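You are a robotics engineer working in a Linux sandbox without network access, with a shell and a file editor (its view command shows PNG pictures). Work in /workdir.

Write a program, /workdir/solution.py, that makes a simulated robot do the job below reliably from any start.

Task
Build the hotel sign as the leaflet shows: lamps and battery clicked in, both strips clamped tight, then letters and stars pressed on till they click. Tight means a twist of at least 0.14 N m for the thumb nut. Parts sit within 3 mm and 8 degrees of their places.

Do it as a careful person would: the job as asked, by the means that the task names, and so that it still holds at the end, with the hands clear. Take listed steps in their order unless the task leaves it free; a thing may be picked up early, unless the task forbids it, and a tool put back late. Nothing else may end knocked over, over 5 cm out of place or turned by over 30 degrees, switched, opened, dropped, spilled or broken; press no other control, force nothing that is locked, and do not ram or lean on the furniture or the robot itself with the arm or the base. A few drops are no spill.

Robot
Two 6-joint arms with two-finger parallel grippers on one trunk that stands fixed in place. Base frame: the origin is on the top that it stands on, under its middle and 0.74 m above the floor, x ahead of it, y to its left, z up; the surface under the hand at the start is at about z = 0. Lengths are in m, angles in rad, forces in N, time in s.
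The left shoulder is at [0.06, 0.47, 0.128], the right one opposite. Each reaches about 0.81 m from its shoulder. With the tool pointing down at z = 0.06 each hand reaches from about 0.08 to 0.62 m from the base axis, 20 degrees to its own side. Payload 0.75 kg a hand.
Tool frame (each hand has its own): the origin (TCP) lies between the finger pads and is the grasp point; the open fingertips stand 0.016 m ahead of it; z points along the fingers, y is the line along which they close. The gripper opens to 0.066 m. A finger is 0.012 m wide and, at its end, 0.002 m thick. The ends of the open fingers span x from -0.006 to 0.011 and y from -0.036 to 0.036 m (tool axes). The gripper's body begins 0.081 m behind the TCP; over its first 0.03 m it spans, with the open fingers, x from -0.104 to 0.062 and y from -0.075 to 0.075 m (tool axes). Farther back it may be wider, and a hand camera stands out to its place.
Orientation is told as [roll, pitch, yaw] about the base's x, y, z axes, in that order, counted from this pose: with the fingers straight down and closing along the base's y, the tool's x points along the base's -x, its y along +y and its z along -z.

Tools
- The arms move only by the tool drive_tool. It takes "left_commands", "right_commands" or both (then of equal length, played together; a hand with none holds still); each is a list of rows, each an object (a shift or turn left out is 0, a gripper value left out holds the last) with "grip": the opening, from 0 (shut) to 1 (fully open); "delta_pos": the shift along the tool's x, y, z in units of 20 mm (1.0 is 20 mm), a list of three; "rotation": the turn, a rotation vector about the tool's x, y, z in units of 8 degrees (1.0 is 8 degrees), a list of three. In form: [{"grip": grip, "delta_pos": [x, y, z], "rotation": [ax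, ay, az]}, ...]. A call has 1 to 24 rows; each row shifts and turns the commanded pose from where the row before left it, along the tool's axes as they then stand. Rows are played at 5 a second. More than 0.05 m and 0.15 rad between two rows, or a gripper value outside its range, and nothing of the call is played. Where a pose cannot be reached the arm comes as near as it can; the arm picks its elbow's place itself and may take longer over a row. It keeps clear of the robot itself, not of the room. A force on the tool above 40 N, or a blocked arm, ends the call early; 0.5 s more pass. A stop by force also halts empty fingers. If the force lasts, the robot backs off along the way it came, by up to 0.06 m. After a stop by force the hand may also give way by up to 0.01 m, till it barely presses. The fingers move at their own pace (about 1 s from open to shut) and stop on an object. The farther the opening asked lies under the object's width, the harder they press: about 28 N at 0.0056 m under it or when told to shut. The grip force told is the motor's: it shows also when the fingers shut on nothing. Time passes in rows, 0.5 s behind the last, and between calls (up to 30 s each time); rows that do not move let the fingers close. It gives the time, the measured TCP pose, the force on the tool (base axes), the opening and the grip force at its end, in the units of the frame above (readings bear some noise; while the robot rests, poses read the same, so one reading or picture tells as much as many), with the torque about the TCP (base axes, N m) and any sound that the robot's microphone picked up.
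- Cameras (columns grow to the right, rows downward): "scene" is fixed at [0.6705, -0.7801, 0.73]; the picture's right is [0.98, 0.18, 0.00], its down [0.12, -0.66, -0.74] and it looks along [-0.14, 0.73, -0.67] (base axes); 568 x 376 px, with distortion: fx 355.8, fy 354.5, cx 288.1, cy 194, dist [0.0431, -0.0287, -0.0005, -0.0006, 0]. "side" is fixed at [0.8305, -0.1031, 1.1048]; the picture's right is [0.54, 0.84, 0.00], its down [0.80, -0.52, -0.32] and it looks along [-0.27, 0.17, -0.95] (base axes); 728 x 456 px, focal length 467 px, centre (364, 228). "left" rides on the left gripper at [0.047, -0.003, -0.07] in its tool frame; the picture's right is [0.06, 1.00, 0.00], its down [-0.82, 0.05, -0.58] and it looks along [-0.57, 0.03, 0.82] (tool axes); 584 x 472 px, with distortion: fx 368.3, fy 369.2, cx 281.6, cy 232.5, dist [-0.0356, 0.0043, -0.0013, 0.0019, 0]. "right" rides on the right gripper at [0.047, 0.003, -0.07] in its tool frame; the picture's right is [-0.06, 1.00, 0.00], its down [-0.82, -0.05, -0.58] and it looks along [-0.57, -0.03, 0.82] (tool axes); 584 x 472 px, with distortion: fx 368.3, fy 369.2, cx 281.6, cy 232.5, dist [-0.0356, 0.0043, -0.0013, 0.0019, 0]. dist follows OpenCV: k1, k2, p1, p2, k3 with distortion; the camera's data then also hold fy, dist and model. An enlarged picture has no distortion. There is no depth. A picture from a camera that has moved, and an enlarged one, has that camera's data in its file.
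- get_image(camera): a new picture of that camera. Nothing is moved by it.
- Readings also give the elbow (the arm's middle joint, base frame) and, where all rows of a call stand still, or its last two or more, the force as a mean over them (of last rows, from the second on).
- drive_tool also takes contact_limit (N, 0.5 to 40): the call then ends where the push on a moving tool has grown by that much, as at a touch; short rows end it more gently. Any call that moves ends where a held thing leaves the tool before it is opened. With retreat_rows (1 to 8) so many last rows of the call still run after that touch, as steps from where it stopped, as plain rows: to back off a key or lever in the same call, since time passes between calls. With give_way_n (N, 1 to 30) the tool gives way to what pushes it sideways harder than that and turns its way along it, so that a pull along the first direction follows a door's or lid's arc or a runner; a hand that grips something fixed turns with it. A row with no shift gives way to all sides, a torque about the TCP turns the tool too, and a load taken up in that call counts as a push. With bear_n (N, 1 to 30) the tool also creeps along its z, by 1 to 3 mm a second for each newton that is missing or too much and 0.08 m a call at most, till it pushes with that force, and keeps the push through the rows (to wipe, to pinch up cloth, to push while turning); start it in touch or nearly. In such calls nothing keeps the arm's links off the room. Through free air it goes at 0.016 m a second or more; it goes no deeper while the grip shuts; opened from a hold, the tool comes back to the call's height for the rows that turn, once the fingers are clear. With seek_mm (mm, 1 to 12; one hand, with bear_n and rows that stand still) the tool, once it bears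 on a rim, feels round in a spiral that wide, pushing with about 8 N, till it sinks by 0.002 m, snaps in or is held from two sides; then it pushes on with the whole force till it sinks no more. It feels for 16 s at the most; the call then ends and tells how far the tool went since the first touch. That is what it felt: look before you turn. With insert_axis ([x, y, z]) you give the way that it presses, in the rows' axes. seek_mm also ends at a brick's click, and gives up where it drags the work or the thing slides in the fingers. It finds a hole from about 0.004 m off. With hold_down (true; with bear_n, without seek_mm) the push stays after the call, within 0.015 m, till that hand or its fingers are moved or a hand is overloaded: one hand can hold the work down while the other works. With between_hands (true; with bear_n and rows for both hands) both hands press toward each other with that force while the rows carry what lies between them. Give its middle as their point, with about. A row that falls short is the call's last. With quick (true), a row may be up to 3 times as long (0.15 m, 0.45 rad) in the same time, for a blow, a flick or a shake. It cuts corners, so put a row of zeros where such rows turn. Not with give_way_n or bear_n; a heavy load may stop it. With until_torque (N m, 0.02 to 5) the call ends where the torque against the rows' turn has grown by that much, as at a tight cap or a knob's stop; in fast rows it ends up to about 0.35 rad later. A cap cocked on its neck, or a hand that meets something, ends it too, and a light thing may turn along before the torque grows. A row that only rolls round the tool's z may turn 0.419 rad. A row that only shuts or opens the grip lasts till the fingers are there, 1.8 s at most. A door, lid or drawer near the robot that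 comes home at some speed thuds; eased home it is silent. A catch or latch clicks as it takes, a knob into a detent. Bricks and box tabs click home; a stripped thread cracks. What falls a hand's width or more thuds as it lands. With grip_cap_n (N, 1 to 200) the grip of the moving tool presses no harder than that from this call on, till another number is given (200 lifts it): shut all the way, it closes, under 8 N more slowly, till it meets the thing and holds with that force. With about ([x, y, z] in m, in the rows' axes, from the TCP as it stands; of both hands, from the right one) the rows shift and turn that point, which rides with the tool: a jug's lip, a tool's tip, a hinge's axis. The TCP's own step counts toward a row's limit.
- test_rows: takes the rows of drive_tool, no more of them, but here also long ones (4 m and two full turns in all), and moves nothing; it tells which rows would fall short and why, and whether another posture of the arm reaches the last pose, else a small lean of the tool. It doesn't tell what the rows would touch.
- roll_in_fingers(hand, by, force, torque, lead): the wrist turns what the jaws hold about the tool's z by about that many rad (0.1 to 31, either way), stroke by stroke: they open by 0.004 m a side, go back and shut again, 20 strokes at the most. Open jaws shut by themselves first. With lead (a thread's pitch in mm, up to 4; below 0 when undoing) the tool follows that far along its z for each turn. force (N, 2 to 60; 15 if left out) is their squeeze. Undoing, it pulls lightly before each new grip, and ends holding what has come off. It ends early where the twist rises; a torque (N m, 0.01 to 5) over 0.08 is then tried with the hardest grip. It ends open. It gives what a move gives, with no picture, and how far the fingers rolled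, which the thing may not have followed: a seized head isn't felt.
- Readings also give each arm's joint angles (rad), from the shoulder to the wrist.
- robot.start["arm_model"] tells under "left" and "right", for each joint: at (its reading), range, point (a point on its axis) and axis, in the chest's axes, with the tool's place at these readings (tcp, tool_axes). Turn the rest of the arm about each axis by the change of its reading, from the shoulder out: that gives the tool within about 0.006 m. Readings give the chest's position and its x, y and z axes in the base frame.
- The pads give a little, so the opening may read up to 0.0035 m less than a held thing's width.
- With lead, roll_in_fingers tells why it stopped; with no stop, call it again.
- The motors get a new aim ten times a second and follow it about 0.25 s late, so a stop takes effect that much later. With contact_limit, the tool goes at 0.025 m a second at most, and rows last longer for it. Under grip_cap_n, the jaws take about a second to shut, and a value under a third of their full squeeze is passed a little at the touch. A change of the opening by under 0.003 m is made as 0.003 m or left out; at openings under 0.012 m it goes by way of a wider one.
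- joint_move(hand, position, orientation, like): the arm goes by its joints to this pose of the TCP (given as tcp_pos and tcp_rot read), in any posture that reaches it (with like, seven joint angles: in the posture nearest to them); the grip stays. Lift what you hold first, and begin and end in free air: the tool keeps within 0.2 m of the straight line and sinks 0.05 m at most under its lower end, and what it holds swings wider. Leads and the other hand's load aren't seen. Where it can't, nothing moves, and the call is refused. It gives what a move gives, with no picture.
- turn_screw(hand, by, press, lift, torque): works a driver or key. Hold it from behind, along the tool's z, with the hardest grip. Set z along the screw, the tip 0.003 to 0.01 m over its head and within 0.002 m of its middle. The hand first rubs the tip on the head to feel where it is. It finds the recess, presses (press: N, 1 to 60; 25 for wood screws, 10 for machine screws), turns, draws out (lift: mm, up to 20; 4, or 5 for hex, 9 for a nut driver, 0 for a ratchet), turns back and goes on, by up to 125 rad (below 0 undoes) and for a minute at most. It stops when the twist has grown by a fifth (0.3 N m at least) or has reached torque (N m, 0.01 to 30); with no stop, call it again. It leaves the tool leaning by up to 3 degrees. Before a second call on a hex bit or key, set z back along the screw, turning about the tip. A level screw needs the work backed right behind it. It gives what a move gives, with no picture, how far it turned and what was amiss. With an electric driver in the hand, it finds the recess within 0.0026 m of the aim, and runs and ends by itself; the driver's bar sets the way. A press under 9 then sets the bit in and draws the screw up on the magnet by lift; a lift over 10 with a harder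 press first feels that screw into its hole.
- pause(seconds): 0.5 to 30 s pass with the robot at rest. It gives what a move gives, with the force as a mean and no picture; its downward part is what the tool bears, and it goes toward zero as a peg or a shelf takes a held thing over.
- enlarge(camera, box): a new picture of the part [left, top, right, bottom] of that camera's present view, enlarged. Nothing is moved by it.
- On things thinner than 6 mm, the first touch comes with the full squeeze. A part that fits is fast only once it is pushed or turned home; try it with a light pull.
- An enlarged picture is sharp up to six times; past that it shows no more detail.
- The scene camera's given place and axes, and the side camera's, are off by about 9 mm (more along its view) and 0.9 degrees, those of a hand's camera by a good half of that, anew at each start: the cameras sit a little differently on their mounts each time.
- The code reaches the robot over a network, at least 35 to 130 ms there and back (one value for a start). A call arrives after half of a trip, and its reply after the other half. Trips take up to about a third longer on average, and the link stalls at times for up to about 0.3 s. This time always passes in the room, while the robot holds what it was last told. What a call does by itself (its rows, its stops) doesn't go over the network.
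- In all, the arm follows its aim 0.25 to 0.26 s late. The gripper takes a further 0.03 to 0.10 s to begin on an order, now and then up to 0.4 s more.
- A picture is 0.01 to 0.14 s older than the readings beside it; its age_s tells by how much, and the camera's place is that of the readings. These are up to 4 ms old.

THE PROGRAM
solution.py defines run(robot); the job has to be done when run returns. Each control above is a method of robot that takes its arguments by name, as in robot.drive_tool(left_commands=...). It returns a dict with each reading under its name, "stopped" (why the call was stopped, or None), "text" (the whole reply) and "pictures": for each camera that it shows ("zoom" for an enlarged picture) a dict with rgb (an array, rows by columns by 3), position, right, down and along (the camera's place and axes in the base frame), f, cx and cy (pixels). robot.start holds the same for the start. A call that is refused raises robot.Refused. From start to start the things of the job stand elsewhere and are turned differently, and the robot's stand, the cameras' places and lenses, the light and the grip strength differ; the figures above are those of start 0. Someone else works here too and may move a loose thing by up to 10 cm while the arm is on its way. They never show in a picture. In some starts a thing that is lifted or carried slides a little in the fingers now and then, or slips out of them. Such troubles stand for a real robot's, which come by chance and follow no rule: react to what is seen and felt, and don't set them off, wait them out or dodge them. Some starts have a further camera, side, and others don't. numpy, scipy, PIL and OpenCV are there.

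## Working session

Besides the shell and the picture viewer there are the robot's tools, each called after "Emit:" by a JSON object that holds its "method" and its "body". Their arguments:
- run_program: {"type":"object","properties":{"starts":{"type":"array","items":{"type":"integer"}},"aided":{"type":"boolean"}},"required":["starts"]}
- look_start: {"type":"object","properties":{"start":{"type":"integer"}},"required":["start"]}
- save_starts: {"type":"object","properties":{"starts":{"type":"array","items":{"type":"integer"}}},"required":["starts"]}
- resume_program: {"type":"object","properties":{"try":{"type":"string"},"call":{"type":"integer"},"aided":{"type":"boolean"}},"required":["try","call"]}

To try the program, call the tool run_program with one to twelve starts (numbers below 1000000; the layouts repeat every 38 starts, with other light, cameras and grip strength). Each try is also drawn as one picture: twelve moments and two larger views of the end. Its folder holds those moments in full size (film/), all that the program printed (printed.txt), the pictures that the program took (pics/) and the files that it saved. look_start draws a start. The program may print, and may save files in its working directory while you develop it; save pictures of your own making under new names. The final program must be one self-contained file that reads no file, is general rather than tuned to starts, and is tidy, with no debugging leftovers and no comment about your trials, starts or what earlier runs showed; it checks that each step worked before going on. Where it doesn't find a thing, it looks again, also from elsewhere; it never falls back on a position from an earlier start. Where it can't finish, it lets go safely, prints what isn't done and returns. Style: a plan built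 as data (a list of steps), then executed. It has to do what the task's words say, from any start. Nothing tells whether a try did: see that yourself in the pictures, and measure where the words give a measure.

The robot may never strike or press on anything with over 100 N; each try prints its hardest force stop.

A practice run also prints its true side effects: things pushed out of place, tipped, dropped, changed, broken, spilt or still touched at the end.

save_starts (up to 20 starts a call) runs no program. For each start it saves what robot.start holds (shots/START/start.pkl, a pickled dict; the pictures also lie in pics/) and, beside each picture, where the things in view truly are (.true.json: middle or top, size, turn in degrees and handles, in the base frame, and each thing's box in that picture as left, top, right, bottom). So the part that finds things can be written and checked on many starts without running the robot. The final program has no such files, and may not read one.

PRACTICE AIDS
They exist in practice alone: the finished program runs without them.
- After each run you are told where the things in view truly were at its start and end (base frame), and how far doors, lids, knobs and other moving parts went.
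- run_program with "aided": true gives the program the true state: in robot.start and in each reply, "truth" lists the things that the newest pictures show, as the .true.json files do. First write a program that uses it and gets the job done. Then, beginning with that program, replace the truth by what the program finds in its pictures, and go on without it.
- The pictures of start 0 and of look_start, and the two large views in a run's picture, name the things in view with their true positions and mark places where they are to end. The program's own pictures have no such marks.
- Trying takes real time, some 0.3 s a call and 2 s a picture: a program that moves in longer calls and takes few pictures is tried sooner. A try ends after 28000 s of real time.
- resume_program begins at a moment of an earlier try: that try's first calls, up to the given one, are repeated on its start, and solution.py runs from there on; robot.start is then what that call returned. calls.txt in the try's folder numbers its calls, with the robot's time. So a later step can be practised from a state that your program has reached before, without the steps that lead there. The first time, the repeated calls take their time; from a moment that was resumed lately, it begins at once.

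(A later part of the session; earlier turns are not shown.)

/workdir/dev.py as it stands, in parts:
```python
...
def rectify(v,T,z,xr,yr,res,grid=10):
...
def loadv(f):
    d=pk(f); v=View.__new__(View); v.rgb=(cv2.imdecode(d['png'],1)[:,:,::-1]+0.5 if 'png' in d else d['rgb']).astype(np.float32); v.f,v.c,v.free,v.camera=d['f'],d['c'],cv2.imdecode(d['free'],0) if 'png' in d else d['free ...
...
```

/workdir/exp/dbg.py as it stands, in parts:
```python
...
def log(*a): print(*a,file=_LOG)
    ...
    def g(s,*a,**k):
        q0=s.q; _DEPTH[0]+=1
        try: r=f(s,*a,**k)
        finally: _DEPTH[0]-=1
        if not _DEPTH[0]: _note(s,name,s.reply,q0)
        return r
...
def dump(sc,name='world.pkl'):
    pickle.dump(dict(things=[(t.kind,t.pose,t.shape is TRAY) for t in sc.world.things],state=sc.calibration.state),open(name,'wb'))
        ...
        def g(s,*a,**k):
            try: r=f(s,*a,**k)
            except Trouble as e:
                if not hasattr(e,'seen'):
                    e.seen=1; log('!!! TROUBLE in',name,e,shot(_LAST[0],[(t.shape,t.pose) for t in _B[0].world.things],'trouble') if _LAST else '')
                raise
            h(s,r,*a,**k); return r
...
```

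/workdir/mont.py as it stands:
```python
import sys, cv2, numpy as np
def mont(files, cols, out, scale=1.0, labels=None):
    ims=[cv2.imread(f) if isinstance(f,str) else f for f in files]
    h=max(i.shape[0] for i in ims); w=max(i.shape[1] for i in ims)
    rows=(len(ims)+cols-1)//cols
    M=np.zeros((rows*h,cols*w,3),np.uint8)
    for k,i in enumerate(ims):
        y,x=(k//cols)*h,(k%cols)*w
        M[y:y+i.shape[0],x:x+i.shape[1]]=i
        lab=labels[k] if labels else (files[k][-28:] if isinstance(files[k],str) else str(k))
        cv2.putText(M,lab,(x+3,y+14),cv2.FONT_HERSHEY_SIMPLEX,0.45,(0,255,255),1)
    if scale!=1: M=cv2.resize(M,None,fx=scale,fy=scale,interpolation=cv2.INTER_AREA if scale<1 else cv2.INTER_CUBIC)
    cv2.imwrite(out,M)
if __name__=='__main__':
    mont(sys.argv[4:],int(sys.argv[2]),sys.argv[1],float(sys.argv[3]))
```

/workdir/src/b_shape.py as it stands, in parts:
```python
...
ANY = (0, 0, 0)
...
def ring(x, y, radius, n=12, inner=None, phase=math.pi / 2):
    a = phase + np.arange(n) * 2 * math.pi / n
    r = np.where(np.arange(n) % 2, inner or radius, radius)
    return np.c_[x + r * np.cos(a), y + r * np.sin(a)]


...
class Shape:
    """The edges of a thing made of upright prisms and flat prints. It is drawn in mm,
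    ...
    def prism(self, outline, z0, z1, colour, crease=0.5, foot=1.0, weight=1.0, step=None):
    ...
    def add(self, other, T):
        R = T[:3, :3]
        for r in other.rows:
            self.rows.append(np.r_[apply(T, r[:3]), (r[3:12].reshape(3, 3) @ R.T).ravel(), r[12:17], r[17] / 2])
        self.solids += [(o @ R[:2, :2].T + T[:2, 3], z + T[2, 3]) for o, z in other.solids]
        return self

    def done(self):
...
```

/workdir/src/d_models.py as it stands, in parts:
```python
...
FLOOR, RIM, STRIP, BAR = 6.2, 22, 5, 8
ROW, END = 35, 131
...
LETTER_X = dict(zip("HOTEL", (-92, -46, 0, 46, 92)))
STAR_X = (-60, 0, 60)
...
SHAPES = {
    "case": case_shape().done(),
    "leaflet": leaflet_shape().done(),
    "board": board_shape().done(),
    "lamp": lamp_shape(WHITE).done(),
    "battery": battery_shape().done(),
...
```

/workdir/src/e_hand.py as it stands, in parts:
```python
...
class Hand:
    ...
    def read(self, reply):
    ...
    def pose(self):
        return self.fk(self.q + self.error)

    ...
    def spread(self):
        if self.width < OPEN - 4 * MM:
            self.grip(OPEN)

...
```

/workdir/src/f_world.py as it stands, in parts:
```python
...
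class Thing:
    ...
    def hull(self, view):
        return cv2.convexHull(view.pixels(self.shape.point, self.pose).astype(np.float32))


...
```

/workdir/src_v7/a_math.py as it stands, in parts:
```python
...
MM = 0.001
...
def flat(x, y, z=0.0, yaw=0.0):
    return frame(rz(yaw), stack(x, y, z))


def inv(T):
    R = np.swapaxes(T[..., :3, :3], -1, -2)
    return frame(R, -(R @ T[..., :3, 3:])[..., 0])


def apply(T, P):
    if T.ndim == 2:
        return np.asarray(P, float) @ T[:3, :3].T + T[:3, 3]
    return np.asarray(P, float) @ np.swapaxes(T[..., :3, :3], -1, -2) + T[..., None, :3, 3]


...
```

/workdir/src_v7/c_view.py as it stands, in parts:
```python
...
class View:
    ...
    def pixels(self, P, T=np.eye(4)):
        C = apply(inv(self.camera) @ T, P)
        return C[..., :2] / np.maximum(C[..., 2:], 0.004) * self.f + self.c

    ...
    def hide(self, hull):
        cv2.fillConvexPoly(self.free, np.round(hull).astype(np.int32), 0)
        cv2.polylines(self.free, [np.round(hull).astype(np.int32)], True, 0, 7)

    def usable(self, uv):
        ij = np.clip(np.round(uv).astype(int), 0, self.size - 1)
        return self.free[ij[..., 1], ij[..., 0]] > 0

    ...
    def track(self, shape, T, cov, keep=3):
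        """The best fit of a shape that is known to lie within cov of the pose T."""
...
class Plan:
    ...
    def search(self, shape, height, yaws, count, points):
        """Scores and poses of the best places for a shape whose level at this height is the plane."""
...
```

```bash
cd /workdir && cat src/b_shape.py && sed -n 1,175p src/c_view.py && cat dev.py | head -70
```

```text
# ---------------------------------------------------------------- shapes

# How the colour changes from outside an edge to inside it; ANY takes every change.
ANY = (0, 0, 0)
DARK = (-0.45, -0.45, -0.45)
LIGHT = (0.45, 0.45, 0.45)
RED = (0.8, -0.9, 0)
PINK = (0.6, -1.2, -0.6)
WHITE = (-0.15, 0.2, 0.9)
YELLOW = (0.5, 0.4, -1.1)
ORANGE = (0.4, -0.3, -0.8)
BLUE = (-0.8, -0.2, 0.8)


def box(x0, x1, y0, y1, radius=0.0):
    corners = np.array([(x1, y0), (x1, y1), (x0, y1), (x0, y0)], float)
    if not radius:
        return corners
    inward = np.array([(-1, 1), (-1, -1), (1, -1), (1, 1)]) * radius
    angles = [np.linspace(k - 1, k, 4) * math.pi / 2 for k in range(4)]
    return np.vstack([c + i + radius * np.c_[np.cos(a), np.sin(a)]
                      for c, i, a in zip(corners, inward, angles)])


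def ring(x, y, radius, n=12, inner=None, phase=math.pi / 2):
    a = phase + np.arange(n) * 2 * math.pi / n
    r = np.where(np.arange(n) % 2, inner or radius, radius)
    return np.c_[x + r * np.cos(a), y + r * np.sin(a)]


def disc(radius):
    return cv2.getStructuringElement(cv2.MORPH_ELLIPSE, (2 * radius + 1,) * 2)


class Shape:
    """The edges of a thing made of upright prisms and flat prints. It is drawn in mm,
    with outlines running counter-clockwise and holes clockwise."""

    CELL = 0.5 * MM

    def __init__(self, step=1.5, bevel=0.0):
        self.step, self.bevel, self.rows, self.solids = step, bevel, [], []

    def edge(self, a, b, face, other, colour, crease=0.0, printed=False, weight=1.0, step=None):
        a, b = np.array([a, b], float) - self.bevel * np.add(face, other)
        length = norm(b - a)
        n = max(1, round(length / (step or self.step)))
        for t in (np.arange(n) + 0.5) / n:
            self.rows.append(np.r_[(a + t * (b - a)) * MM, (b - a) / length, face, other, colour,
                                   crease, printed, weight])

    @staticmethod
    def sides(outline):
        for a, b in zip(outline, np.roll(outline, -1, 0)):
            yield a, b, unit(np.array([b[1] - a[1], a[0] - b[0], 0.0]))

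    def mark(self, outline, z, colour, weight=1.0, step=None):
        for a, b, out in self.sides(np.array(outline, float)):
            self.edge((*a, z), (*b, z), UP, out, colour, printed=True, weight=weight, step=step)
        return self

    def sockets(self, places):
        """Add the round holes of the underside."""
        for x, y, radius in places:
            for a, b, out in self.sides(ring(x, y, radius)):
                self.edge((*a, 0), (*b, 0), -UP, out, DARK, printed=True, step=0.8)
        return self

    def prism(self, outline, z0, z1, colour, crease=0.5, foot=1.0, weight=1.0, step=None):
        outline = np.array(outline, float)
        sides = list(self.sides(outline))
        for (a, b, out), (_, c, nxt) in zip(sides, sides[1:] + sides[:1]):
            self.edge((*a, z1), (*b, z1), UP, out, colour, crease, weight=weight, step=step)
            if foot:
                self.edge((*a, z0), (*b, z0), -UP, out, colour, crease, weight=weight * foot, step=step)
            if np.cross(out, nxt)[2] > 0:
                sharp = 0.6 * crease * (out @ nxt < 0.5)
                self.edge((*b, z0), (*b, z1), out, nxt, colour, sharp, weight=weight, step=step)
        return self.solid(outline, z0 if self.is_hole(outline) else z1)

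    @staticmethod
    def is_hole(outline):
        return cv2.contourArea(outline.astype(np.float32), oriented=True) < 0

    def solid(self, outline, z):
        self.solids.append((np.array(outline, float) * MM, z * MM))
        return self

    def add(self, other, T):
        R = T[:3, :3]
        for r in other.rows:
            self.rows.append(np.r_[apply(T, r[:3]), (r[3:12].reshape(3, 3) @ R.T).ravel(), r[12:17], r[17] / 2])
        self.solids += [(o @ R[:2, :2].T + T[:2, 3], z + T[2, 3]) for o, z in other.solids]
        return self

    def done(self):
        r = np.array(self.rows)
        self.point, self.along, self.face, self.other, self.colour = np.split(r[:, :15], 5, 1)
        self.crease, self.printed, self.weight = r[:, 15], r[:, 16] > 0, r[:, 17]
        corners = np.vstack([o for o, _ in self.solids])
        self.low, self.high = corners.min(0), corners.max(0)
        self.top = max(z for _, z in self.solids)
        self.corner = self.low - 2 * self.CELL
        size = np.ceil((self.high - self.corner) / self.CELL).astype(int) + 3
        self.height = np.full(size[::-1], -1.0, np.float32)
        for outline, z in self.solids:
            cells = np.round((outline - self.corner) / self.CELL * 16).astype(np.int32)
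            filled = cv2.fillPoly(self.height.copy(), [cells], float(z), shift=4)
            self.height = filled if self.is_hole(outline) else np.maximum(self.height, filled)
        self.height = cv2.erode(self.height, np.ones((3, 3)))
        return self

    def height_at(self, P):
        ij = np.round((P[..., :2] - self.corner) / self.CELL).astype(int)
        ij = np.clip(ij, 0, np.array(self.height.shape[::-1]) - 1)
        return self.height[ij[..., 1], ij[..., 0]]

    def seen_from(self, eye):
        """Indices, expected colour changes and weights of the edge points that an eye sees."""
        ray = unit(eye - self.point)
        a, b = (ray * self.face).sum(1), (ray * self.other).sum(1)
        outline = ((a > 0) != (b > 0)) | self.printed
        weight = self.weight * np.where(outline, 1.0, self.crease * (a > 0.03) * (b > 0.03))
        weight[self.printed & (a < 0.1)] = 0
        index = np.flatnonzero(weight > 0)
        ray, start = ray[index], self.point[index] + 0.2 * MM * (self.face + self.other)[index]
        length = np.abs(self.top * (ray[:, 2] > 0) - start[:, 2]) / np.maximum(np.abs(ray[:, 2]), 0.2)
        path = start[:, None] + ray[:, None] * (length[:, None] * np.linspace(0.03, 1, 24) ** 1.3)[..., None]
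        index = index[((self.height_at(path) < path[..., 2] + 0.3 * MM) | (path[..., 2] < 0.3 * MM)).all(1)]
        return index, self.colour[index] * outline[index, None], weight[index]


# ---------------------------------------------------------------- pictures

class Fit:
    """A pose found in a picture, its covariance, the share of the thing's edges that were in
    view, and the share of these that were found (support). Evidence also grows with their number."""

    def __init__(self, pose, cov, support=0.0, share=0.0, edges=0.0):
        self.pose, self.cov, self.support, self.share, self.edges = pose, cov, support, share, edges
        self.evidence = edges * (support - 0.35)


class View:
    """A picture without distortion, its camera's frame, and a mask of what may be used."""

    def __init__(self, picture, camera=None):
        rgb = np.ascontiguousarray(picture["rgb"])
        self.f = np.array([picture["f"], picture.get("fy", picture["f"])])
        self.c = np.array([picture["cx"], picture["cy"]])
        self.size = np.array(rgb.shape[1::-1])
        self.free = np.ones(rgb.shape[:2], np.uint8)
        if np.any(picture.get("dist", 0)):
            K = np.array([[self.f[0], 0, self.c[0]], [0, self.f[1], self.c[1]], [0, 0, 1]])
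            maps = cv2.initUndistortRectifyMap(K, np.array(picture["dist"], float), None, K,
                                               tuple(self.size), cv2.CV_32FC1)
            rgb = cv2.remap(rgb, *maps, cv2.INTER_CUBIC, borderMode=cv2.BORDER_REPLICATE)
            self.free = cv2.remap(self.free, *maps, cv2.INTER_NEAREST)
        self.free = cv2.erode(self.free, np.ones((5, 5)), borderValue=0)
        self.rgb = cv2.GaussianBlur(rgb.astype(np.float32), (0, 0), 0.7)
        self.camera, self.plans = self.told(picture) if camera is None else camera, {}

    @staticmethod
    def told(picture):
        u, _, v = np.linalg.svd(np.c_[picture["right"], picture["down"], picture["along"]])
        return frame(u @ v, picture["position"])

    def pixels(self, P, T=np.eye(4)):
        C = apply(inv(self.camera) @ T, P)
        return C[..., :2] / np.maximum(C[..., 2:], 0.004) * self.f + self.c

    def on_plane(self, uv, z):
        uv = np.asarray(uv, float)
        ray = np.concatenate([(uv - self.c) / self.f, np.ones(uv.shape[:-1] + (1,))], -1) @ self.camera[:3, :3].T
        return self.camera[:3, 3] + ray * ((z - self.camera[2, 3]) / np.minimum(ray[..., 2:], -0.02))

    def sample(self, uv, image=None):
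        image = self.rgb if image is None else image
        uv = np.asarray(uv, np.float32)
        out = cv2.remap(image, uv.reshape(len(uv), -1, 2), None, cv2.INTER_LINEAR, borderMode=cv2.BORDER_REPLICATE)
        return out.reshape(uv.shape[:-1] + image.shape[2:])

    def hide(self, hull):
        cv2.fillConvexPoly(self.free, np.round(hull).astype(np.int32), 0)
        cv2.polylines(self.free, [np.round(hull).astype(np.int32)], True, 0, 7)

    def usable(self, uv):
        ij = np.clip(np.round(uv).astype(int), 0, self.size - 1)
        return self.free[ij[..., 1], ij[..., 0]] > 0

    def edges(self, shape, T):
        """The edge points of a shape at pose T that show: place, pixel, inward normal,
        expected colour change, weight, and how a change of pose moves each along its normal."""
        M = inv(self.camera) @ T
        index, colour, weight = shape.seen_from(inv(M)[:3, 3])
        C = apply(M, shape.point[index])
        uv = self.pixels(shape.point[index], T)
        keep = (C[:, 2] > 0.02) & self.usable(uv)
        index, colour, weight, C, uv = index[keep], colour[keep], weight[keep], C[keep], uv[keep]
        P = shape.point[index]
        plane = unit(np.cross(C, shape.along[index] @ M[:3, :3].T))
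        outward = np.where(shape.printed[index, None], 0, shape.face[index]) + shape.other[index]
        plane *= -np.sign((plane * (outward @ M[:3, :3].T)).sum(1, keepdims=True) + 1e-12)
        normal = unit(plane[:, :2] / self.f)
        slope = normal * self.f
        pull = np.c_[slope, -(slope * C[:, :2]).sum(1) / C[:, 2]] / C[:, 2:] @ M[:3, :3]
        return P, uv, normal, colour, weight, np.c_[pull, np.cross(P, pull)]

    def response(self, uv, normal, colour, reach):
        """Strength of the expected edge at whole pixels up to reach along each normal."""
        steps = np.arange(-reach - 1, reach + 2)[None, :, None] * normal[:, None] + uv[:, None]
        aside = normal[:, None, ::-1] * [1, -1]
        profile = sum(self.sample(steps + k * aside) for k in (-1.2, 0, 1.2)) / 3
        change = (profile[:, 2:] - profile[:, :-2]) / 2
        signed = (change * colour[:, None]).sum(2)
        strength = np.where(colour.any(1)[:, None], signed, 0.75 * np.linalg.norm(change, axis=2))
        return np.maximum(strength, 0) * self.usable(steps[:, 1:-1])

    def match(self, uv, normal, colour, reach):
        """Distance along each normal to the likeliest edge, and how clear that edge is (0 to 1)."""
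        r = self.response(uv, normal, colour, math.ceil(reach) + 1)
        left, mid, right = r[:, :-2], r[:, 1:-1], r[:, 2:]
        where = np.arange(mid.shape[1]) - mid.shape[1] // 2
        where = where + np.clip(0.5 * (right - left) / np.maximum(2 * mid - left - right, 1e-6), -0.5, 0.5)
        merit = (mid >= left) * (mid >= right) * np.sqrt(mid) * np.exp(-0.9 * (where / reach) ** 2)
        best = (np.arange(len(r)), merit.argmax(1))
        return where[best], np.clip((mid[best] - 1.5) / 6, 0, 1) * (merit[best] > 0)

    def fit(self, shape, T, cov, reaches=(6, 4, 3, 2, 2), mean=None):
        """Refine the pose T of a shape by its edges; mean and cov tell what is known beforehand."""
        mean = T if mean is None else mean
        prior = np.linalg.inv(cov)
        for reach in reaches:
            _, uv, normal, colour, weight, J = self.edges(shape, T)
            if len(uv) < 12:
                return Fit(T, cov)
            gap, clear = self.match(uv, normal, colour, reach)
            away, d = offset(mean, T), np.zeros(6)
            for width in np.geomspace(reach, max(0.3 * reach, 0.6), 4):
                w = weight * clear / (1 + ((gap - J @ d) / width) ** 2) ** 2
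                info = J.T @ (J * w[:, None]) + prior
                d = np.linalg.solve(info, J.T @ (w * gap) - prior @ away)
            T = T @ nudge(d)
            found = clear * np.exp(-0.5 * ((gap - J @ d) / 1.0) ** 2)
        whole = shape.seen_from(apply(inv(T), self.camera[:3, 3]))[2].sum()
        edges = weight.sum()
        return Fit(T, np.linalg.inv(info), weight @ found / edges, edges / max(whole, 1), edges)

    def slide(self, shape, T, cov, tries=3000, keep=1):
        """The poses among many drawn from cov whose edges agree best with the picture."""
        _, uv, normal, colour, weight, J = self.edges(shape, T)
        if len(uv) < 12:
            return [T]
        pick = np.linspace(0, len(uv) - 1, min(len(uv), 400)).astype(int)
        uv, normal, colour, weight, J = uv[pick], normal[pick], colour[pick], weight[pick], J[pick]
        root = np.linalg.cholesky(cov)
        moves = (J @ root).astype(np.float32)
        scale = float(np.median(np.linalg.norm(moves, axis=1)))
        reach = int(np.clip(3.5 * scale, 6, 70))
        table = np.minimum(self.response(uv, normal, colour, reach), 14) * weight[:, None]
        table = np.pad(table, ((0, 0), (1, 1))).astype(np.float32)
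        rows, chance = np.arange(len(uv)) * table.shape[1], np.random.default_rng(1)
        pool, size = np.zeros((1, 6), np.float32), 1.2
        while True:
            blur = max(0.8, 0.22 * size * scale)
            soft = cv2.GaussianBlur(table, (2 * int(3 * blur) + 1, 1), blur) * math.sqrt(blur)
            drawn = pool[chance.integers(len(pool), size=tries)] + size * chance.standard_normal((tries, 6), np.float32)
            drawn = np.vstack([pool, drawn])
            cells = np.clip(np.rint(drawn @ moves.T).astype(np.int32) + reach + 1, 0, 2 * reach + 2)
            score = soft.ravel()[cells + rows].mean(1) - 0.01 * (drawn ** 2).sum(1)
            order, chosen = np.argsort(-score)[:300], []
            for k in order:
                if all(np.abs(moves @ (drawn[k] - c)).max() > 2 * blur + 1 for c in chosen):
                    chosen.append(drawn[k])
                    if len(chosen) == 8:
                        break
            pool, size, tries = np.array(chosen), size * 0.4, 1500
            if blur <= 0.8:
                return [T @ nudge(root @ c) for c in pool[:keep]]

    def track(self, shape, T, cov, keep=3):
        """The best fit of a shape that is known to lie within cov of the pose T."""
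        fits = [self.fit(shape, start, cov, (4, 3, 2, 2), T) for start in self.slide(shape, T, cov, keep=keep)]
        fits.append(self.fit(shape, T, cov))
        prior, most = np.linalg.inv(cov), max(1, *(fit.edges for fit in fits))

        def merit(fit):
            away = offset(T, fit.pose)
            return fit.evidence / most - 0.003 * away @ prior @ away

        if shape.high[0] > 0.1:
            best = max(fits, key=merit).pose
            fits += [self.fit(shape, best @ flat(x * MM, 0), cov, (3, 2, 2), T) for x in (-3, 3)]
        return max(fits, key=merit)


class Plan:
    """A picture as seen square onto a plane, for finding outlines that lie in or near that plane."""

    LEVELS, PAD = 5, 60

    def __init__(self, view, plane, area, cell):
        coarse = stack(*every(np.arange(area[0], area[1], 0.01), np.arange(area[2], area[3], 0.01)), 0.0)
        seen = coarse[view.usable(view.pixels(coarse, plane))]
        self.plane, self.cell, self.maps, self.empty = plane, cell, {}, len(seen) < 20
        if not self.empty:
import pickle, glob, sys, time, json
_ns=globals()
for _f in sorted(glob.glob('/workdir/src/[a-m]_*.py')): exec(compile(open(_f).read(),_f,'exec'),_ns)
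from mont import mont
def draw(v,items,scale=2,crop=None):
    im=cv2.resize(np.clip(v.rgb,0,255).astype(np.uint8)[:,:,::-1],None,fx=scale,fy=scale,interpolation=cv2.INTER_CUBIC)
    m=cv2.resize(v.free,None,fx=scale,fy=scale,interpolation=cv2.INTER_NEAREST)
    cs,_=cv2.findContours(m,cv2.RETR_LIST,cv2.CHAIN_APPROX_SIMPLE); cv2.drawContours(im,cs,-1,(255,120,0),1)
    for shape,T in items:
        _,uv,n,col,w,J=v.edges(shape,T)
        if not len(uv): continue
        gap,clear=v.match(uv,n,col,2)
        for p,g,c in zip(uv,gap,clear):
            x,y=((p+0.5)*scale-0.5).round().astype(int)
            cv2.rectangle(im,(x,y),(x+(scale>1),y+(scale>1)),(0,255,0) if abs(g)<1 and c>0.4 else (255,0,255),-1)
    if crop is not None:
        x,y,r=[int(k*scale) for k in crop]; im=cv2.copyMakeBorder(im,r,r,r,r,0); x=np.clip(x,0,im.shape[1]-2*r); y=np.clip(y,0,im.shape[0]-2*r); im=im[y:y+2*r,x:x+2*r].copy()
    return im
def rectify(v,T,z,xr,yr,res,grid=10):
    xs=np.arange(xr[0],xr[1],res); ys=np.arange(yr[1],yr[0],-res); X,Y=np.meshgrid(xs,ys)
    uv=v.pixels(np.stack([X,Y,0*X+z],-1)*MM,T).astype(np.float32)
    im=np.clip(cv2.remap(v.rgb,uv,None,cv2.INTER_CUBIC),0,255).astype(np.uint8)[:,:,::-1].copy()
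    if grid:
      for x in np.arange(np.ceil(xr[0]/grid)*grid,xr[1],grid):
        for y in np.arange(np.ceil(yr[0]/grid)*grid,yr[1],grid):
            cv2.drawMarker(im,(int(round((x-xr[0])/res)),int(round((yr[1]-y)/res))),(0,200,0) if abs(x)>1e-6 and abs(y)>1e-6 else (255,0,255),cv2.MARKER_CROSS,5,1)
    return im
def pk(f): return pickle.load(open(f,'rb'))
np.set_printoptions(precision=2,suppress=True,linewidth=160)
def six(d): return np.r_[d[:3]/MM,d[3:]/DEG]
def loadv(f):
    d=pk(f); v=View.__new__(View); v.rgb=(cv2.imdecode(d['png'],1)[:,:,::-1]+0.5 if 'png' in d else d['rgb']).astype(np.float32); v.f,v.c,v.free,v.camera=d['f'],d['c'],cv2.imdecode(d['free'],0) if 'png' in d else d['free'],d['camera']; v.built=d.get('built'); v.size=np.array(v.rgb.shape[1::-1]); v.plans={}; return v,d['poses']
class FakeRobot:
    def __init__(s,n): s.start=pk(f'/workdir/shots/{n}/start.pkl')
def restore(run,k):
    import __main__
    for n in ('Thing','Shape','Hand'): setattr(__main__,n,globals()[n])
    class U(pickle.Unpickler):
        def find_class(s,m,n): return globals()[n] if n in('Thing','Shape','Hand') else super().find_class(m,n)
    st=U(open(f'/workdir/runs/{run}/step{k:02d}.pkl','rb')).load(); b=Builder.__new__(Builder); b.robot=None; b.world=World(); b.scene=np.zeros(3); b.expected=st['expected']
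    for k,T,tr,m in st['things']:
        t=Thing(k,T); t.misses=m; b.world.things.append(t)
        if tr: t.shape=TRAY
    b.world.build(st['built']); hs=[]
    for d in st['hands']:
        h=Hand.__new__(Hand); h.__dict__.update(d); h.reply=dict(stopped=None); hs.append(h)
    b.hands=b.left,b.right=tuple(hs); c=b.calibration=Calibration(b.hands); c.state[:]=st['cal'][0]; c.doubt=st['cal'][1]; c.known=True
    b.ease={h:Ease(h,b.world.of('leaflet')) for h in b.hands}; return b
def p4(T): return np.r_[T[:3,3]/MM,yaw_of(T)/DEG,tilt_of(T)/DEG].round(1)
```

```bash
cd /workdir && export PYTHONPATH=$PYTHONPATH:. && cat > tmp/sets.py <<'EOF'
import re,glob
def entries(runs):
    out=[]
    for run in runs:
        L=open(run+'/log.txt').read().split('\n'); step=0
        for i,l in enumerate(L):
            if l.startswith('STEP'): step=int(l.split()[1]); kind=l.split(' call')[0].split()[-1]
            if ' bear ' in l and 'sight' in L[i-1] and 17<=step<=24:
                j=i; snap=False
                while ' bear ' in L[j]: snap|='snap' in L[j]; j+=1
                out.append(dict(run=run,step=step,kind=kind,snap=snap,view=glob.glob(run+'/'+L[i-1].split()[-1]+'_*.pkl')[0],rel=[float(x) for x in re.search(r'rel \[(.*?)\]',L[i-1])[1].split()]))
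    return out
EOF
cat > tmp/est.py <<'EOF'
from dev import *
import sys; sys.path.insert(0,'tmp')
from sets import entries
E=entries(sorted(glob.glob('runs/025_start*')+glob.glob('runs/026_start*')))
XS=dict(zip(range(17,25),list(LETTER_X.values())+list(STAR_X)))
res=[]
for e in E:
    v,(P,C)=loadv(e['view']); kind=e['kind']; star=kind=='star'; y=ROW if star else -ROW
    seat=flat(XS[e['step']]*MM,y*MM,(RIM+STRIP)*MM)
    base='star strip' if star else 'letter strip'
    r0=(inv(C@seat)@P)[:3,3]/MM
    v.hide(Thing(kind,P).hull(v))
    s=Shape().add(SHAPES[base],np.eye(4)); 
    for other,place in v.built:
        if place[2,3]>(RIM+2)*MM:
            if other in ('bar','nut') or place[1,3]*y<0: v.hide(Thing(other,C@place).hull(v))
            else: s.add(SHAPES[other],flat(0,-y*MM,-RIM*MM)@place)
    for r in s.rows: r[17]*=2
    s.done()
    S=C@flat(0,y*MM,RIM*MM)
    f=v.track(s,S,spread((1.5,0.7,0.5),(0.3,0.3,0.3)))
    r1=(inv(f.pose@flat(0,-y*MM,-RIM*MM)@seat)@P)[:3,3]/MM
    ray=apply(inv(C@seat),v.camera[:3,3])-r0*MM
    print(e['run'][5:],e['view'][-14:-10],kind,'SNAP' if e['snap'] else 'fail',r0.round(1),r1.round(1),'%.2f'%f.support,'sx %.2f'%(np.sqrt(f.cov[0,0])/MM),'ray',(ray[:2]/ray[2]).round(2))
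    if e['snap'] and r0[2]<5.3: res.append(np.r_[star,r0,r1])
res=np.array(res)
for k in (0,1): print(k,(res[:,0]==k).sum(),np.sqrt((res[res[:,0]==k,1:]**2).mean(0)))
EOF
python3 tmp/est.py
```

```text
025_start22 v211 H SNAP [ 0.1 -0.1  4.9] [ 0.1 -0.1  4.9] 0.85 sx 0.17 ray [-0.02 -0.32]
025_start22 v225 O SNAP [-0.   0.2  4.9] [0.1 0.2 4.4] 0.77 sx 0.05 ray [-0.04 -0.17]
025_start22 v240 T SNAP [-0.1 -0.7  6. ] [ 0.2 -0.7  6.1] 0.92 sx 0.04 ray [-0.34  0.03]
025_start22 v253 E SNAP [ 0. -1.  8.] [ 0.1 -1.1  7.9] 0.70 sx 0.04 ray [-0.33  0.04]
025_start22 v266 L SNAP [0.7 0.7 4.2] [0.7 0.8 3.8] 0.78 sx 0.07 ray [0.11 0.01]
025_start22 v280 star SNAP [ 0.2 -0.2  5.1] [ 0.2 -0.3  5.1] 0.85 sx 0.15 ray [ 0.36 -0.  ]
025_start22 v292 star SNAP [ 0.3 -0.3  5.9] [ 0.8 -0.2  5.9] 0.76 sx 0.16 ray [ 0.35 -0.01]
025_start22 v309 star SNAP [ 0.1 -0.4  5.3] [ 0.2 -0.4  5.2] 0.82 sx 0.16 ray [ 0.24 -0.23]
025_start37 v241 H SNAP [ 1.1 -0.2  9.2] [ 1.1 -0.2  8.8] 0.96 sx 0.16 ray [-0.06 -0.07]
025_start37 v256 O SNAP [-0.1  0.1  2.3] [-0.3  0.1  2.1] 0.88 sx 0.04 ray [-0.04 -0.01]
025_start37 v276 T SNAP [-0.  -0.2  4.3] [-0.1 -0.1  4.5] 0.87 sx 0.03 ray [-0.03  0.59]
025_start37 v289 E SNAP [-1.6 -1.5  8.4] [-1.4 -1.5  8.2] 0.84 sx 0.05 ray [-0.39  0.  ]
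025_start37 v302 L SNAP [-1.4 -0.8  6.1] [-1.8 -0.8  5.9] 0.57 sx 0.09 ray [-0.36 -0.  ]
025_start37 v312 star SNAP [-1.3 -0.3  8. ] [-1.3 -0.1  7.5] 0.91 sx 0.13 ray [-0.23  0.03]
025_start37 v332 star fail [-0.9 -0.8 10. ] [-0.9 -0.9 10. ] 0.72 sx 0.12 ray [0.45 0.05]
025_start37 v335 star fail [1.1 0.2 4. ] [1.5 0.2 3.9] 0.71 sx 0.17 ray [0.45 0.05]
025_start37 v348 star fail [-1.1 -0.4  9. ] [-1.1 -0.4  8.8] 0.86 sx 0.12 ray [0.11 0.47]
025_start37 v351 star SNAP [0.6 0.9 4.1] [0.9 0.9 4.1] 0.90 sx 0.24 ray [0.11 0.48]
025_start5 v230 H SNAP [-0.4  0.4  4.7] [-0.3  0.4  4.5] 0.95 sx 0.19 ray [-0.08  0.51]
025_start5 v244 O SNAP [0.2 0.2 3.9] [ 0.2 -0.4  3.5] 0.86 sx 0.04 ray [-0.07  0.48]
025_start5 v258 T SNAP [-0.9  0.   3.8] [-0.8  0.   3.6] 0.80 sx 0.04 ray [0.24 0.08]
025_start5 v267 E SNAP [-0.   0.6  6.3] [0.1 0.4 6.1] 0.84 sx 0.03 ray [0.01 0.06]
025_start5 v278 L SNAP [0.1 0.1 3.4] [-0.5  0.1  2.6] 0.64 sx 0.07 ray [-0.12  0.06]
025_start5 v289 star SNAP [0.3 0.6 6.9] [0.2 0.7 7.2] 0.86 sx 0.08 ray [0.23 0.18]
025_start5 v305 star SNAP [0.4 0.2 7.3] [0.3 0.3 7.7] 0.85 sx 0.09 ray [0.07 0.08]
025_start5 v321 star SNAP [ 0.4 -0.3  5.7] [-0.5 -0.4  5.6] 0.72 sx 0.12 ray [-0.08  0.02]
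026_start0 v243 H SNAP [1.  0.9 6.6] [1.  0.9 6.5] 0.95 sx 0.16 ray [0.   0.45]
026_start1 v282 H fail [1.  1.3 7.3] [1.  1.3 7.1] 0.88 sx 0.10 ray [-0.02 -0.47]
026_start1 v288 H fail [1.  1.9 7.7] [1.  1.9 7.7] 0.89 sx 0.07 ray [-0.03 -0.47]
026_start1 v294 H SNAP [0.4 0.2 5.9] [0.4 0.2 5.8] 0.94 sx 0.08 ray [-0.03 -0.47]
026_start1 v303 O SNAP [-0.3 -0.2  4.8] [-0.4 -0.1  4.7] 0.85 sx 0.05 ray [-0.  -0.2]
026_start1 v315 T fail [1.  0.6 7.6] [1.1 0.6 7.5] 0.83 sx 0.03 ray [ 0.03 -0.04]
026_start1 v319 T fail [1.6 1.4 7.3] [1.7 1.4 7.2] 0.82 sx 0.03 ray [ 0.01 -0.05]
026_start1 v326 T SNAP [-0.7  0.4  5.2] [-0.5  0.4  5. ] 0.81 sx 0.03 ray [ 0.01 -0.05]
026_start1 v338 E SNAP [-0.1  0.   5.2] [ 0.  -0.   4.9] 0.80 sx 0.03 ray [ 0.1  -0.01]
026_start1 v349 L SNAP [0.4 0.4 3.2] [0.3 0.4 2.8] 0.72 sx 0.06 ray [-0.06  0.02]
026_start1 v371 star SNAP [ 1.  -0.1  5.7] [ 1.  -0.1  5.7] 0.96 sx 0.55 ray [0.39 0.  ]
026_start1 v394 star fail [-0.3  1.2  9.6] [-0.3  1.2  9.4] 0.80 sx 0.10 ray [ 0.52 -0.4 ]
026_start1 v398 star SNAP [ 1.  -0.9  4. ] [ 1.  -0.8  3.6] 0.80 sx 0.06 ray [ 0.5 -0.4]
026_start1 v536 star SNAP [ 0.1 -0.   3.7] [-0.1  0.7  4.4] 0.66 sx 0.09 ray [-0.1   0.24]
026_start2 v203 H SNAP [0.  0.4 4. ] [-0.1  0.5  4.5] 0.52 sx 0.17 ray [-0.    0.47]
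026_start2 v218 O SNAP [-0.7  0.4  4.1] [-0.7  0.5  4.7] 0.75 sx 0.09 ray [ 0.33 -0.03]
026_start2 v230 T fail [0.3 0.6 7.7] [0.5 0.6 7.9] 0.79 sx 0.04 ray [0.03 0.05]
026_start2 v233 T fail [0.2 0.  7.3] [ 0.3 -0.   7.4] 0.73 sx 0.05 ray [0.03 0.04]
026_start2 v237 T fail [-0.1  0.4  7.3] [0.  0.3 7.4] 0.80 sx 0.04 ray [0.02 0.03]
026_start2 v242 T fail [ 1.1 -0.2  7.6] [ 1.3 -0.3  7.7] 0.75 sx 0.04 ray [0.   0.02]
026_start2 v246 T fail [-0.8  0.5  7.1] [-0.6  0.4  7.2] 0.66 sx 0.05 ray [0.   0.01]
026_start2 v256 T fail [0.1 2.1 8.3] [0.3 2.  8.5] 0.78 sx 0.04 ray [0.01 0.05]
026_start2 v260 T fail [-0.1 -0.9  5.9] [ 0.1 -1.   6. ] 0.69 sx 0.05 ray [0.01 0.06]
026_start2 v287 T SNAP [0.  1.4 5.6] [0.2 1.3 5.8] 0.64 sx 0.05 ray [-0.08  0.06]
026_start2 v299 E SNAP [0.9 0.1 6.8] [0.5 0.1 7.5] 0.71 sx 0.04 ray [-0.12 -0.  ]
026_start2 v312 L SNAP [0.4 0.9 6.2] [0.3 0.9 6.3] 0.66 sx 0.06 ray [-0.11 -0.01]
026_start2 v322 star fail [-0.2 -0.2  6.7] [-0.5 -0.2  7.5] 0.90 sx 0.10 ray [-0.02  0.08]
026_start2 v337 star SNAP [0.2 0.4 2.6] [0.1 0.5 3.1] 0.87 sx 0.10 ray [0.03 0.41]
026_start2 v367 star SNAP [ 0.2 -0.5  5.1] [ 0.  -0.5  5.5] 0.81 sx 0.09 ray [-0.01  0.1 ]
026_start2 v376 star fail [0.7 0.2 9.5] [-0.8  0.1  9.6] 0.70 sx 0.08 ray [-0.06  0.05]
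026_start2 v380 star fail [0.1 1.2 9.6] [-1.3  1.1  9.6] 0.69 sx 0.08 ray [-0.07  0.03]
026_start2 v388 star fail [-0.2  0.9  9.7] [-1.6  0.9  9.8] 0.70 sx 0.07 ray [-0.09  0.03]
026_start2 v391 star SNAP [0.4 0.4 6. ] [-1.   0.4  6.1] 0.68 sx 0.07 ray [-0.1   0.04]
026_start3 v225 H SNAP [-0.3 -0.3  1.9] [-0.2 -0.2  1.7] 0.93 sx 0.09 ray [ 0.01 -0.59]
026_start3 v241 O SNAP [ 0.  -0.1  5.5] [ 0.1 -0.   5.4] 0.92 sx 0.05 ray [ 0.41 -0.01]
026_start3 v254 T SNAP [ 0.4 -0.   2. ] [0.5 0.  2. ] 0.85 sx 0.04 ray [0.29 0.01]
026_start3 v265 E SNAP [0.2 0.1 3.8] [0.4 0.2 3.4] 0.78 sx 0.07 ray [0.04 0.02]
026_start3 v277 L SNAP [-0.   0.2  4. ] [-0.2  0.3  3.5] 0.79 sx 0.07 ray [ 0.14 -0.01]
026_start3 v287 star SNAP [0.4 0.4 6.2] [0.5 0.4 6.2] 0.82 sx 0.08 ray [0.29 0.03]
026_start3 v298 star fail [-0.1  0.5  8.3] [0.1 0.5 8.5] 0.91 sx 0.12 ray [-0.4 -0. ]
026_start3 v307 star fail [-0.9  0.6  8.3] [-0.8  0.7  8.4] 0.92 sx 0.13 ray [-0.54 -0.05]
026_start3 v311 star fail [-2.2  1.2  8.4] [-2.   1.3  8.5] 0.92 sx 0.16 ray [-0.52 -0.06]
026_start3 v315 star fail [-0.1 -0.5  8.3] [ 0.1 -0.5  8.4] 0.91 sx 0.12 ray [-0.53 -0.06]
026_start3 v322 star fail [-1.   1.5  8.4] [-0.9  1.5  8.5] 0.93 sx 0.12 ray [-0.73 -0.03]
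026_start3 v329 star fail [-0.8  0.7  8.3] [-0.7  0.7  8.4] 0.92 sx 0.12 ray [-0.72 -0.04]
026_start3 v333 star SNAP [-2.6 -0.4  3.5] [-2.5 -0.4  3.6] 0.96 sx 0.18 ray [-0.7  -0.03]
026_start3 v345 star SNAP [-0.4 -0.5  4.7] [-0.4 -0.5  4.5] 0.67 sx 1.50 ray [-0.15  0.02]
026_start30 v222 H SNAP [-0.6  0.3  4.3] [-0.2  0.   3. ] 0.96 sx 0.10 ray [-0.04 -0.01]
026_start30 v235 O SNAP [-0.8 -0.4  6. ] [-0.5 -0.4  5.2] 0.81 sx 0.05 ray [-0.05 -0.1 ]
026_start30 v246 T SNAP [0.1 0.3 3.3] [0.4 0.3 2.7] 0.82 sx 0.04 ray [-0.23  0.09]
026_start30 v257 E SNAP [-0.1  0.1  4.8] [0.3 0.  4.3] 0.75 sx 0.04 ray [-0.31  0.07]
026_start30 v268 L SNAP [ 0.1 -0.7  4.2] [-0.3 -0.7  4.3] 0.81 sx 0.07 ray [ 0.11 -0.08]
026_start30 v283 star SNAP [-0.3 -0.5  4.8] [-0.3 -0.5  4.9] 0.81 sx 0.21 ray [-0.08 -0.2 ]
026_start30 v298 star SNAP [-0.1 -1.   5.6] [ 0.1 -0.9  5.1] 0.82 sx 0.07 ray [ 0.12 -0.47]
026_start30 v319 star SNAP [ 1.3 -0.4  4.4] [ 1.2 -0.4  4.4] 0.77 sx 0.15 ray [ 0.52 -0.03]
026_start8 v226 H SNAP [-0.7  1.5  4.5] [-0.6  1.5  4.4] 0.95 sx 0.14 ray [ 0.   -0.29]
026_start8 v241 O SNAP [0.3 0.4 4.7] [0.3 0.5 4.7] 0.87 sx 0.04 ray [ 0.41 -0.03]
026_start8 v251 T fail [ 1.2 -1.2  4.5] [ 1.3 -1.3  4.4] 0.77 sx 0.04 ray [ 0.27 -0.02]
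026_start8 v259 T SNAP [ 0.2 -0.8  4. ] [ 0.3 -0.8  4. ] 0.79 sx 0.04 ray [ 0.29 -0.04]
026_start8 v270 E SNAP [0.3 0.9 6.3] [0.4 0.8 6.2] 0.82 sx 0.03 ray [ 0.2 -0. ]
026_start8 v279 L SNAP [1.  1.3 8. ] [0.3 1.2 7.4] 0.62 sx 0.06 ray [-0.07 -0.06]
026_start8 v289 star SNAP [-0.1  0.4  6.1] [0.  0.4 6.4] 0.78 sx 0.08 ray [0.13 0.32]
026_start8 v300 star SNAP [ 0.7 -0.3  7.7] [ 0.7 -0.3  8. ] 0.73 sx 0.07 ray [0.01 0.11]
026_start8 v315 star fail [-0.3 -0.   7.6] [-1.   0.1  7.7] 0.72 sx 0.11 ray [-0.04  0.06]
026_start8 v320 star fail [-0.1  0.3  8.2] [-0.9  0.4  8.3] 0.73 sx 0.11 ray [-0.03  0.04]
026_start8 v327 star fail [-0.5  1.1  8.1] [-0.7  1.5  9.2] 0.72 sx 0.09 ray [-0.02  0.09]
026_start8 v332 star fail [1.3 1.9 8.5] [1.  2.1 9.2] 0.74 sx 0.10 ray [-0.01  0.07]
0 26 [0.39 0.46 4.1  0.4  0.47 3.91]
1 10 [1.01 0.55 4.26 0.99 0.58 4.38]
```

```bash
cd /workdir && for r in runs/025_start* runs/026_start*; do echo -n "$r: "; awk '/^STEP/{s=$2} /^  route/{k=$2} /^  thing/{t=$0} /^  load/{ if(s>=17){ sub(/.*\[/,"",a); split(t,A,"["); split(A[2],B," "); printf "%s%s/%s ", k, ":", B[3]} }' $r/log.txt; echo; done
```

```text
runs/025_start1: 
runs/025_start22: H:/7.2 H:/1.3 O:/3.6 O:/29. T:/5.8 T:/-2.7 E:/6.9 E:/-0.3 L:/7.5 L:/1.3 star:/7.9 star:/2.8 star:/8.4 star:/0.6 star:/5.4 star:/1.5 
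runs/025_start3: 
runs/025_start37: H:/7.9 H:/30.8 O:/7. O:/1. T:/7. E:/6.6 L:/6.3 star:/4.9 star:/6.1 star:/7.3 star:/10.8 
runs/025_start5: H:/7.1 O:/7.7 O:/1. T:/7.6 T:/1.3 E:/6.6 L:/4.6 L:/1.2 star:/5.6 star:/10.8 star:/4.4 star:/7.9 star:/3.7 
runs/025_start8: 
runs/026_start0: H:/1.5 
runs/026_start1: H:/6.7 O:/6.9 T:/6.9 E:/6.4 E:/1.2 L:/7.1 L:/8.6 star:/5. star:/6.7 star:/3.5 star:/-0.5 star:/28. star:/9.9 star:/30.4 
runs/026_start2: H:/6.2 O:/4.4 O:/1.1 T:/3.5 T:/31.7 T:/31.8 E:/4.7 L:/4.9 star:/5.6 star:/29.9 star:/4.3 star:/4.1 star:/3.7 star:/3.8 star:/10.1 
runs/026_start3: H:/3.9 H:/-0.9 O:/2.4 O:/-2.1 T:/4.8 E:/6.5 E:/28.1 L:/5.5 L:/27.5 star:/6.3 star:/10.5 star:/32.3 star:/9.5 star:/31.2 
runs/026_start30: H:/8.2 H:/2.2 O:/6.2 O:/-0.2 T:/9.1 T:/0.1 E:/9.2 E:/1.4 L:/7. L:/0.5 star:/7. star:/0.3 star:/11.5 star:/-0.4 star:/3.6 star:/9. star:/3.1 star:/5.2 
runs/026_start8: H:/6.4 O:/6.6 O:/2.2 T:/4.5 E:/5.1 L:/4.6 star:/8.8 star:/7.2 star:/11.2 star:/33.4 
```

```bash
cd /workdir && export PYTHONPATH=$PYTHONPATH:. && cat > tmp/star.py <<'EOF'
from dev import *
import re
V=[]
for run in sorted(glob.glob('runs/025_start*')+glob.glob('runs/026_start*')):
    step=0; n=0
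    for l in open(run+'/log.txt'):
        if l.startswith('STEP'): step=int(l.split()[1]); n=0
        if step in(23,24) and l.startswith('  sight') and n<2:
            n+=1
            v,(P,C)=loadv(glob.glob(run+'/'+l.split()[-1]+'_*.pkl')[0]); v.hide(Thing('star',P).hull(v))
            T=C@flat(STAR_X[step-23]*MM,ROW*MM,27*MM)
            if v.usable(v.pixels(SHAPES['star'].point,T)).mean()>0.9: V.append((v,T,run))
print(len(V)); pickle.dump(V,open('tmp/starviews.pkl','wb'))
ims=[]
for v,T,run in V[:24]:
    ims.append(rectify(v,T,12,(-26,26),(-26,26),0.2,0))
    for p in ring(0,0,19,10,9.5): cv2.circle(ims[-1],(int(round((p[0]+26)/0.2)),int(round((26-p[1])/0.2))),1,(0,255,0),-1)
while len(ims)%6: ims.append(ims[0]*0)
cv2.imwrite('tmp/o.png',cv2.vconcat([cv2.hconcat(ims[i:i+6]) for i in range(0,len(ims),6)]))
for R,r,h,b in [(19,9.5,12,.33),(19,9.5,12,0),(19.5,9.5,12,.33),(19.5,10,12,.33),(20,10,12,.33),(20,10,12,.6),(19,9.5,13,.33),(19,9.5,14,.33),(19,9.5,11,.33),(19,10,12,.33),(19,9,12,.33),(18.5,9.5,12,.33)]:
    s=Shape(1.2,bevel=b).prism(ring(0,0,R,10,r),0,h,ANY,crease=1).done()
    F=[v.track(s,T,spread((0.7,0.7,0.01),(0.01,0.01,2))) for v,T,_ in V]
    G=[v.track(s,T,spread((2,2,3),(0.01,0.01,2))) for v,T,_ in V]
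    dz=[(g.pose[2,3]-T[2,3])/MM for g,(v,T,_) in zip(G,V)]
    print(R,r,h,b,'%.3f %.3f'%(np.mean([f.support for f in F]),np.mean([f.support for f in G])),'dz %.1f +- %.1f'%(np.mean(dz),np.std(dz)))
EOF
python3 tmp/star.py
```

```text
8
19 9.5 12 0.33 0.680 0.719 dz 3.3 +- 1.0
19 9.5 12 0 0.749 0.789 dz 0.2 +- 2.1
19.5 9.5 12 0.33 0.666 0.697 dz 3.0 +- 1.6
19.5 10 12 0.33 0.749 0.763 dz -0.3 +- 1.1
20 10 12 0.33 0.694 0.730 dz -1.2 +- 1.4
20 10 12 0.6 0.571 0.615 dz -2.8 +- 2.3
19 9.5 13 0.33 0.698 0.714 dz 0.5 +- 1.1
19 9.5 14 0.33 0.658 0.702 dz -0.4 +- 3.4
19 9.5 11 0.33 0.625 0.747 dz 5.7 +- 1.3
19 10 12 0.33 0.766 0.776 dz 0.9 +- 1.5
19 9 12 0.33 0.555 0.635 dz 4.6 +- 1.3
18.5 9.5 12 0.33 0.649 0.745 dz 4.2 +- 1.6
```

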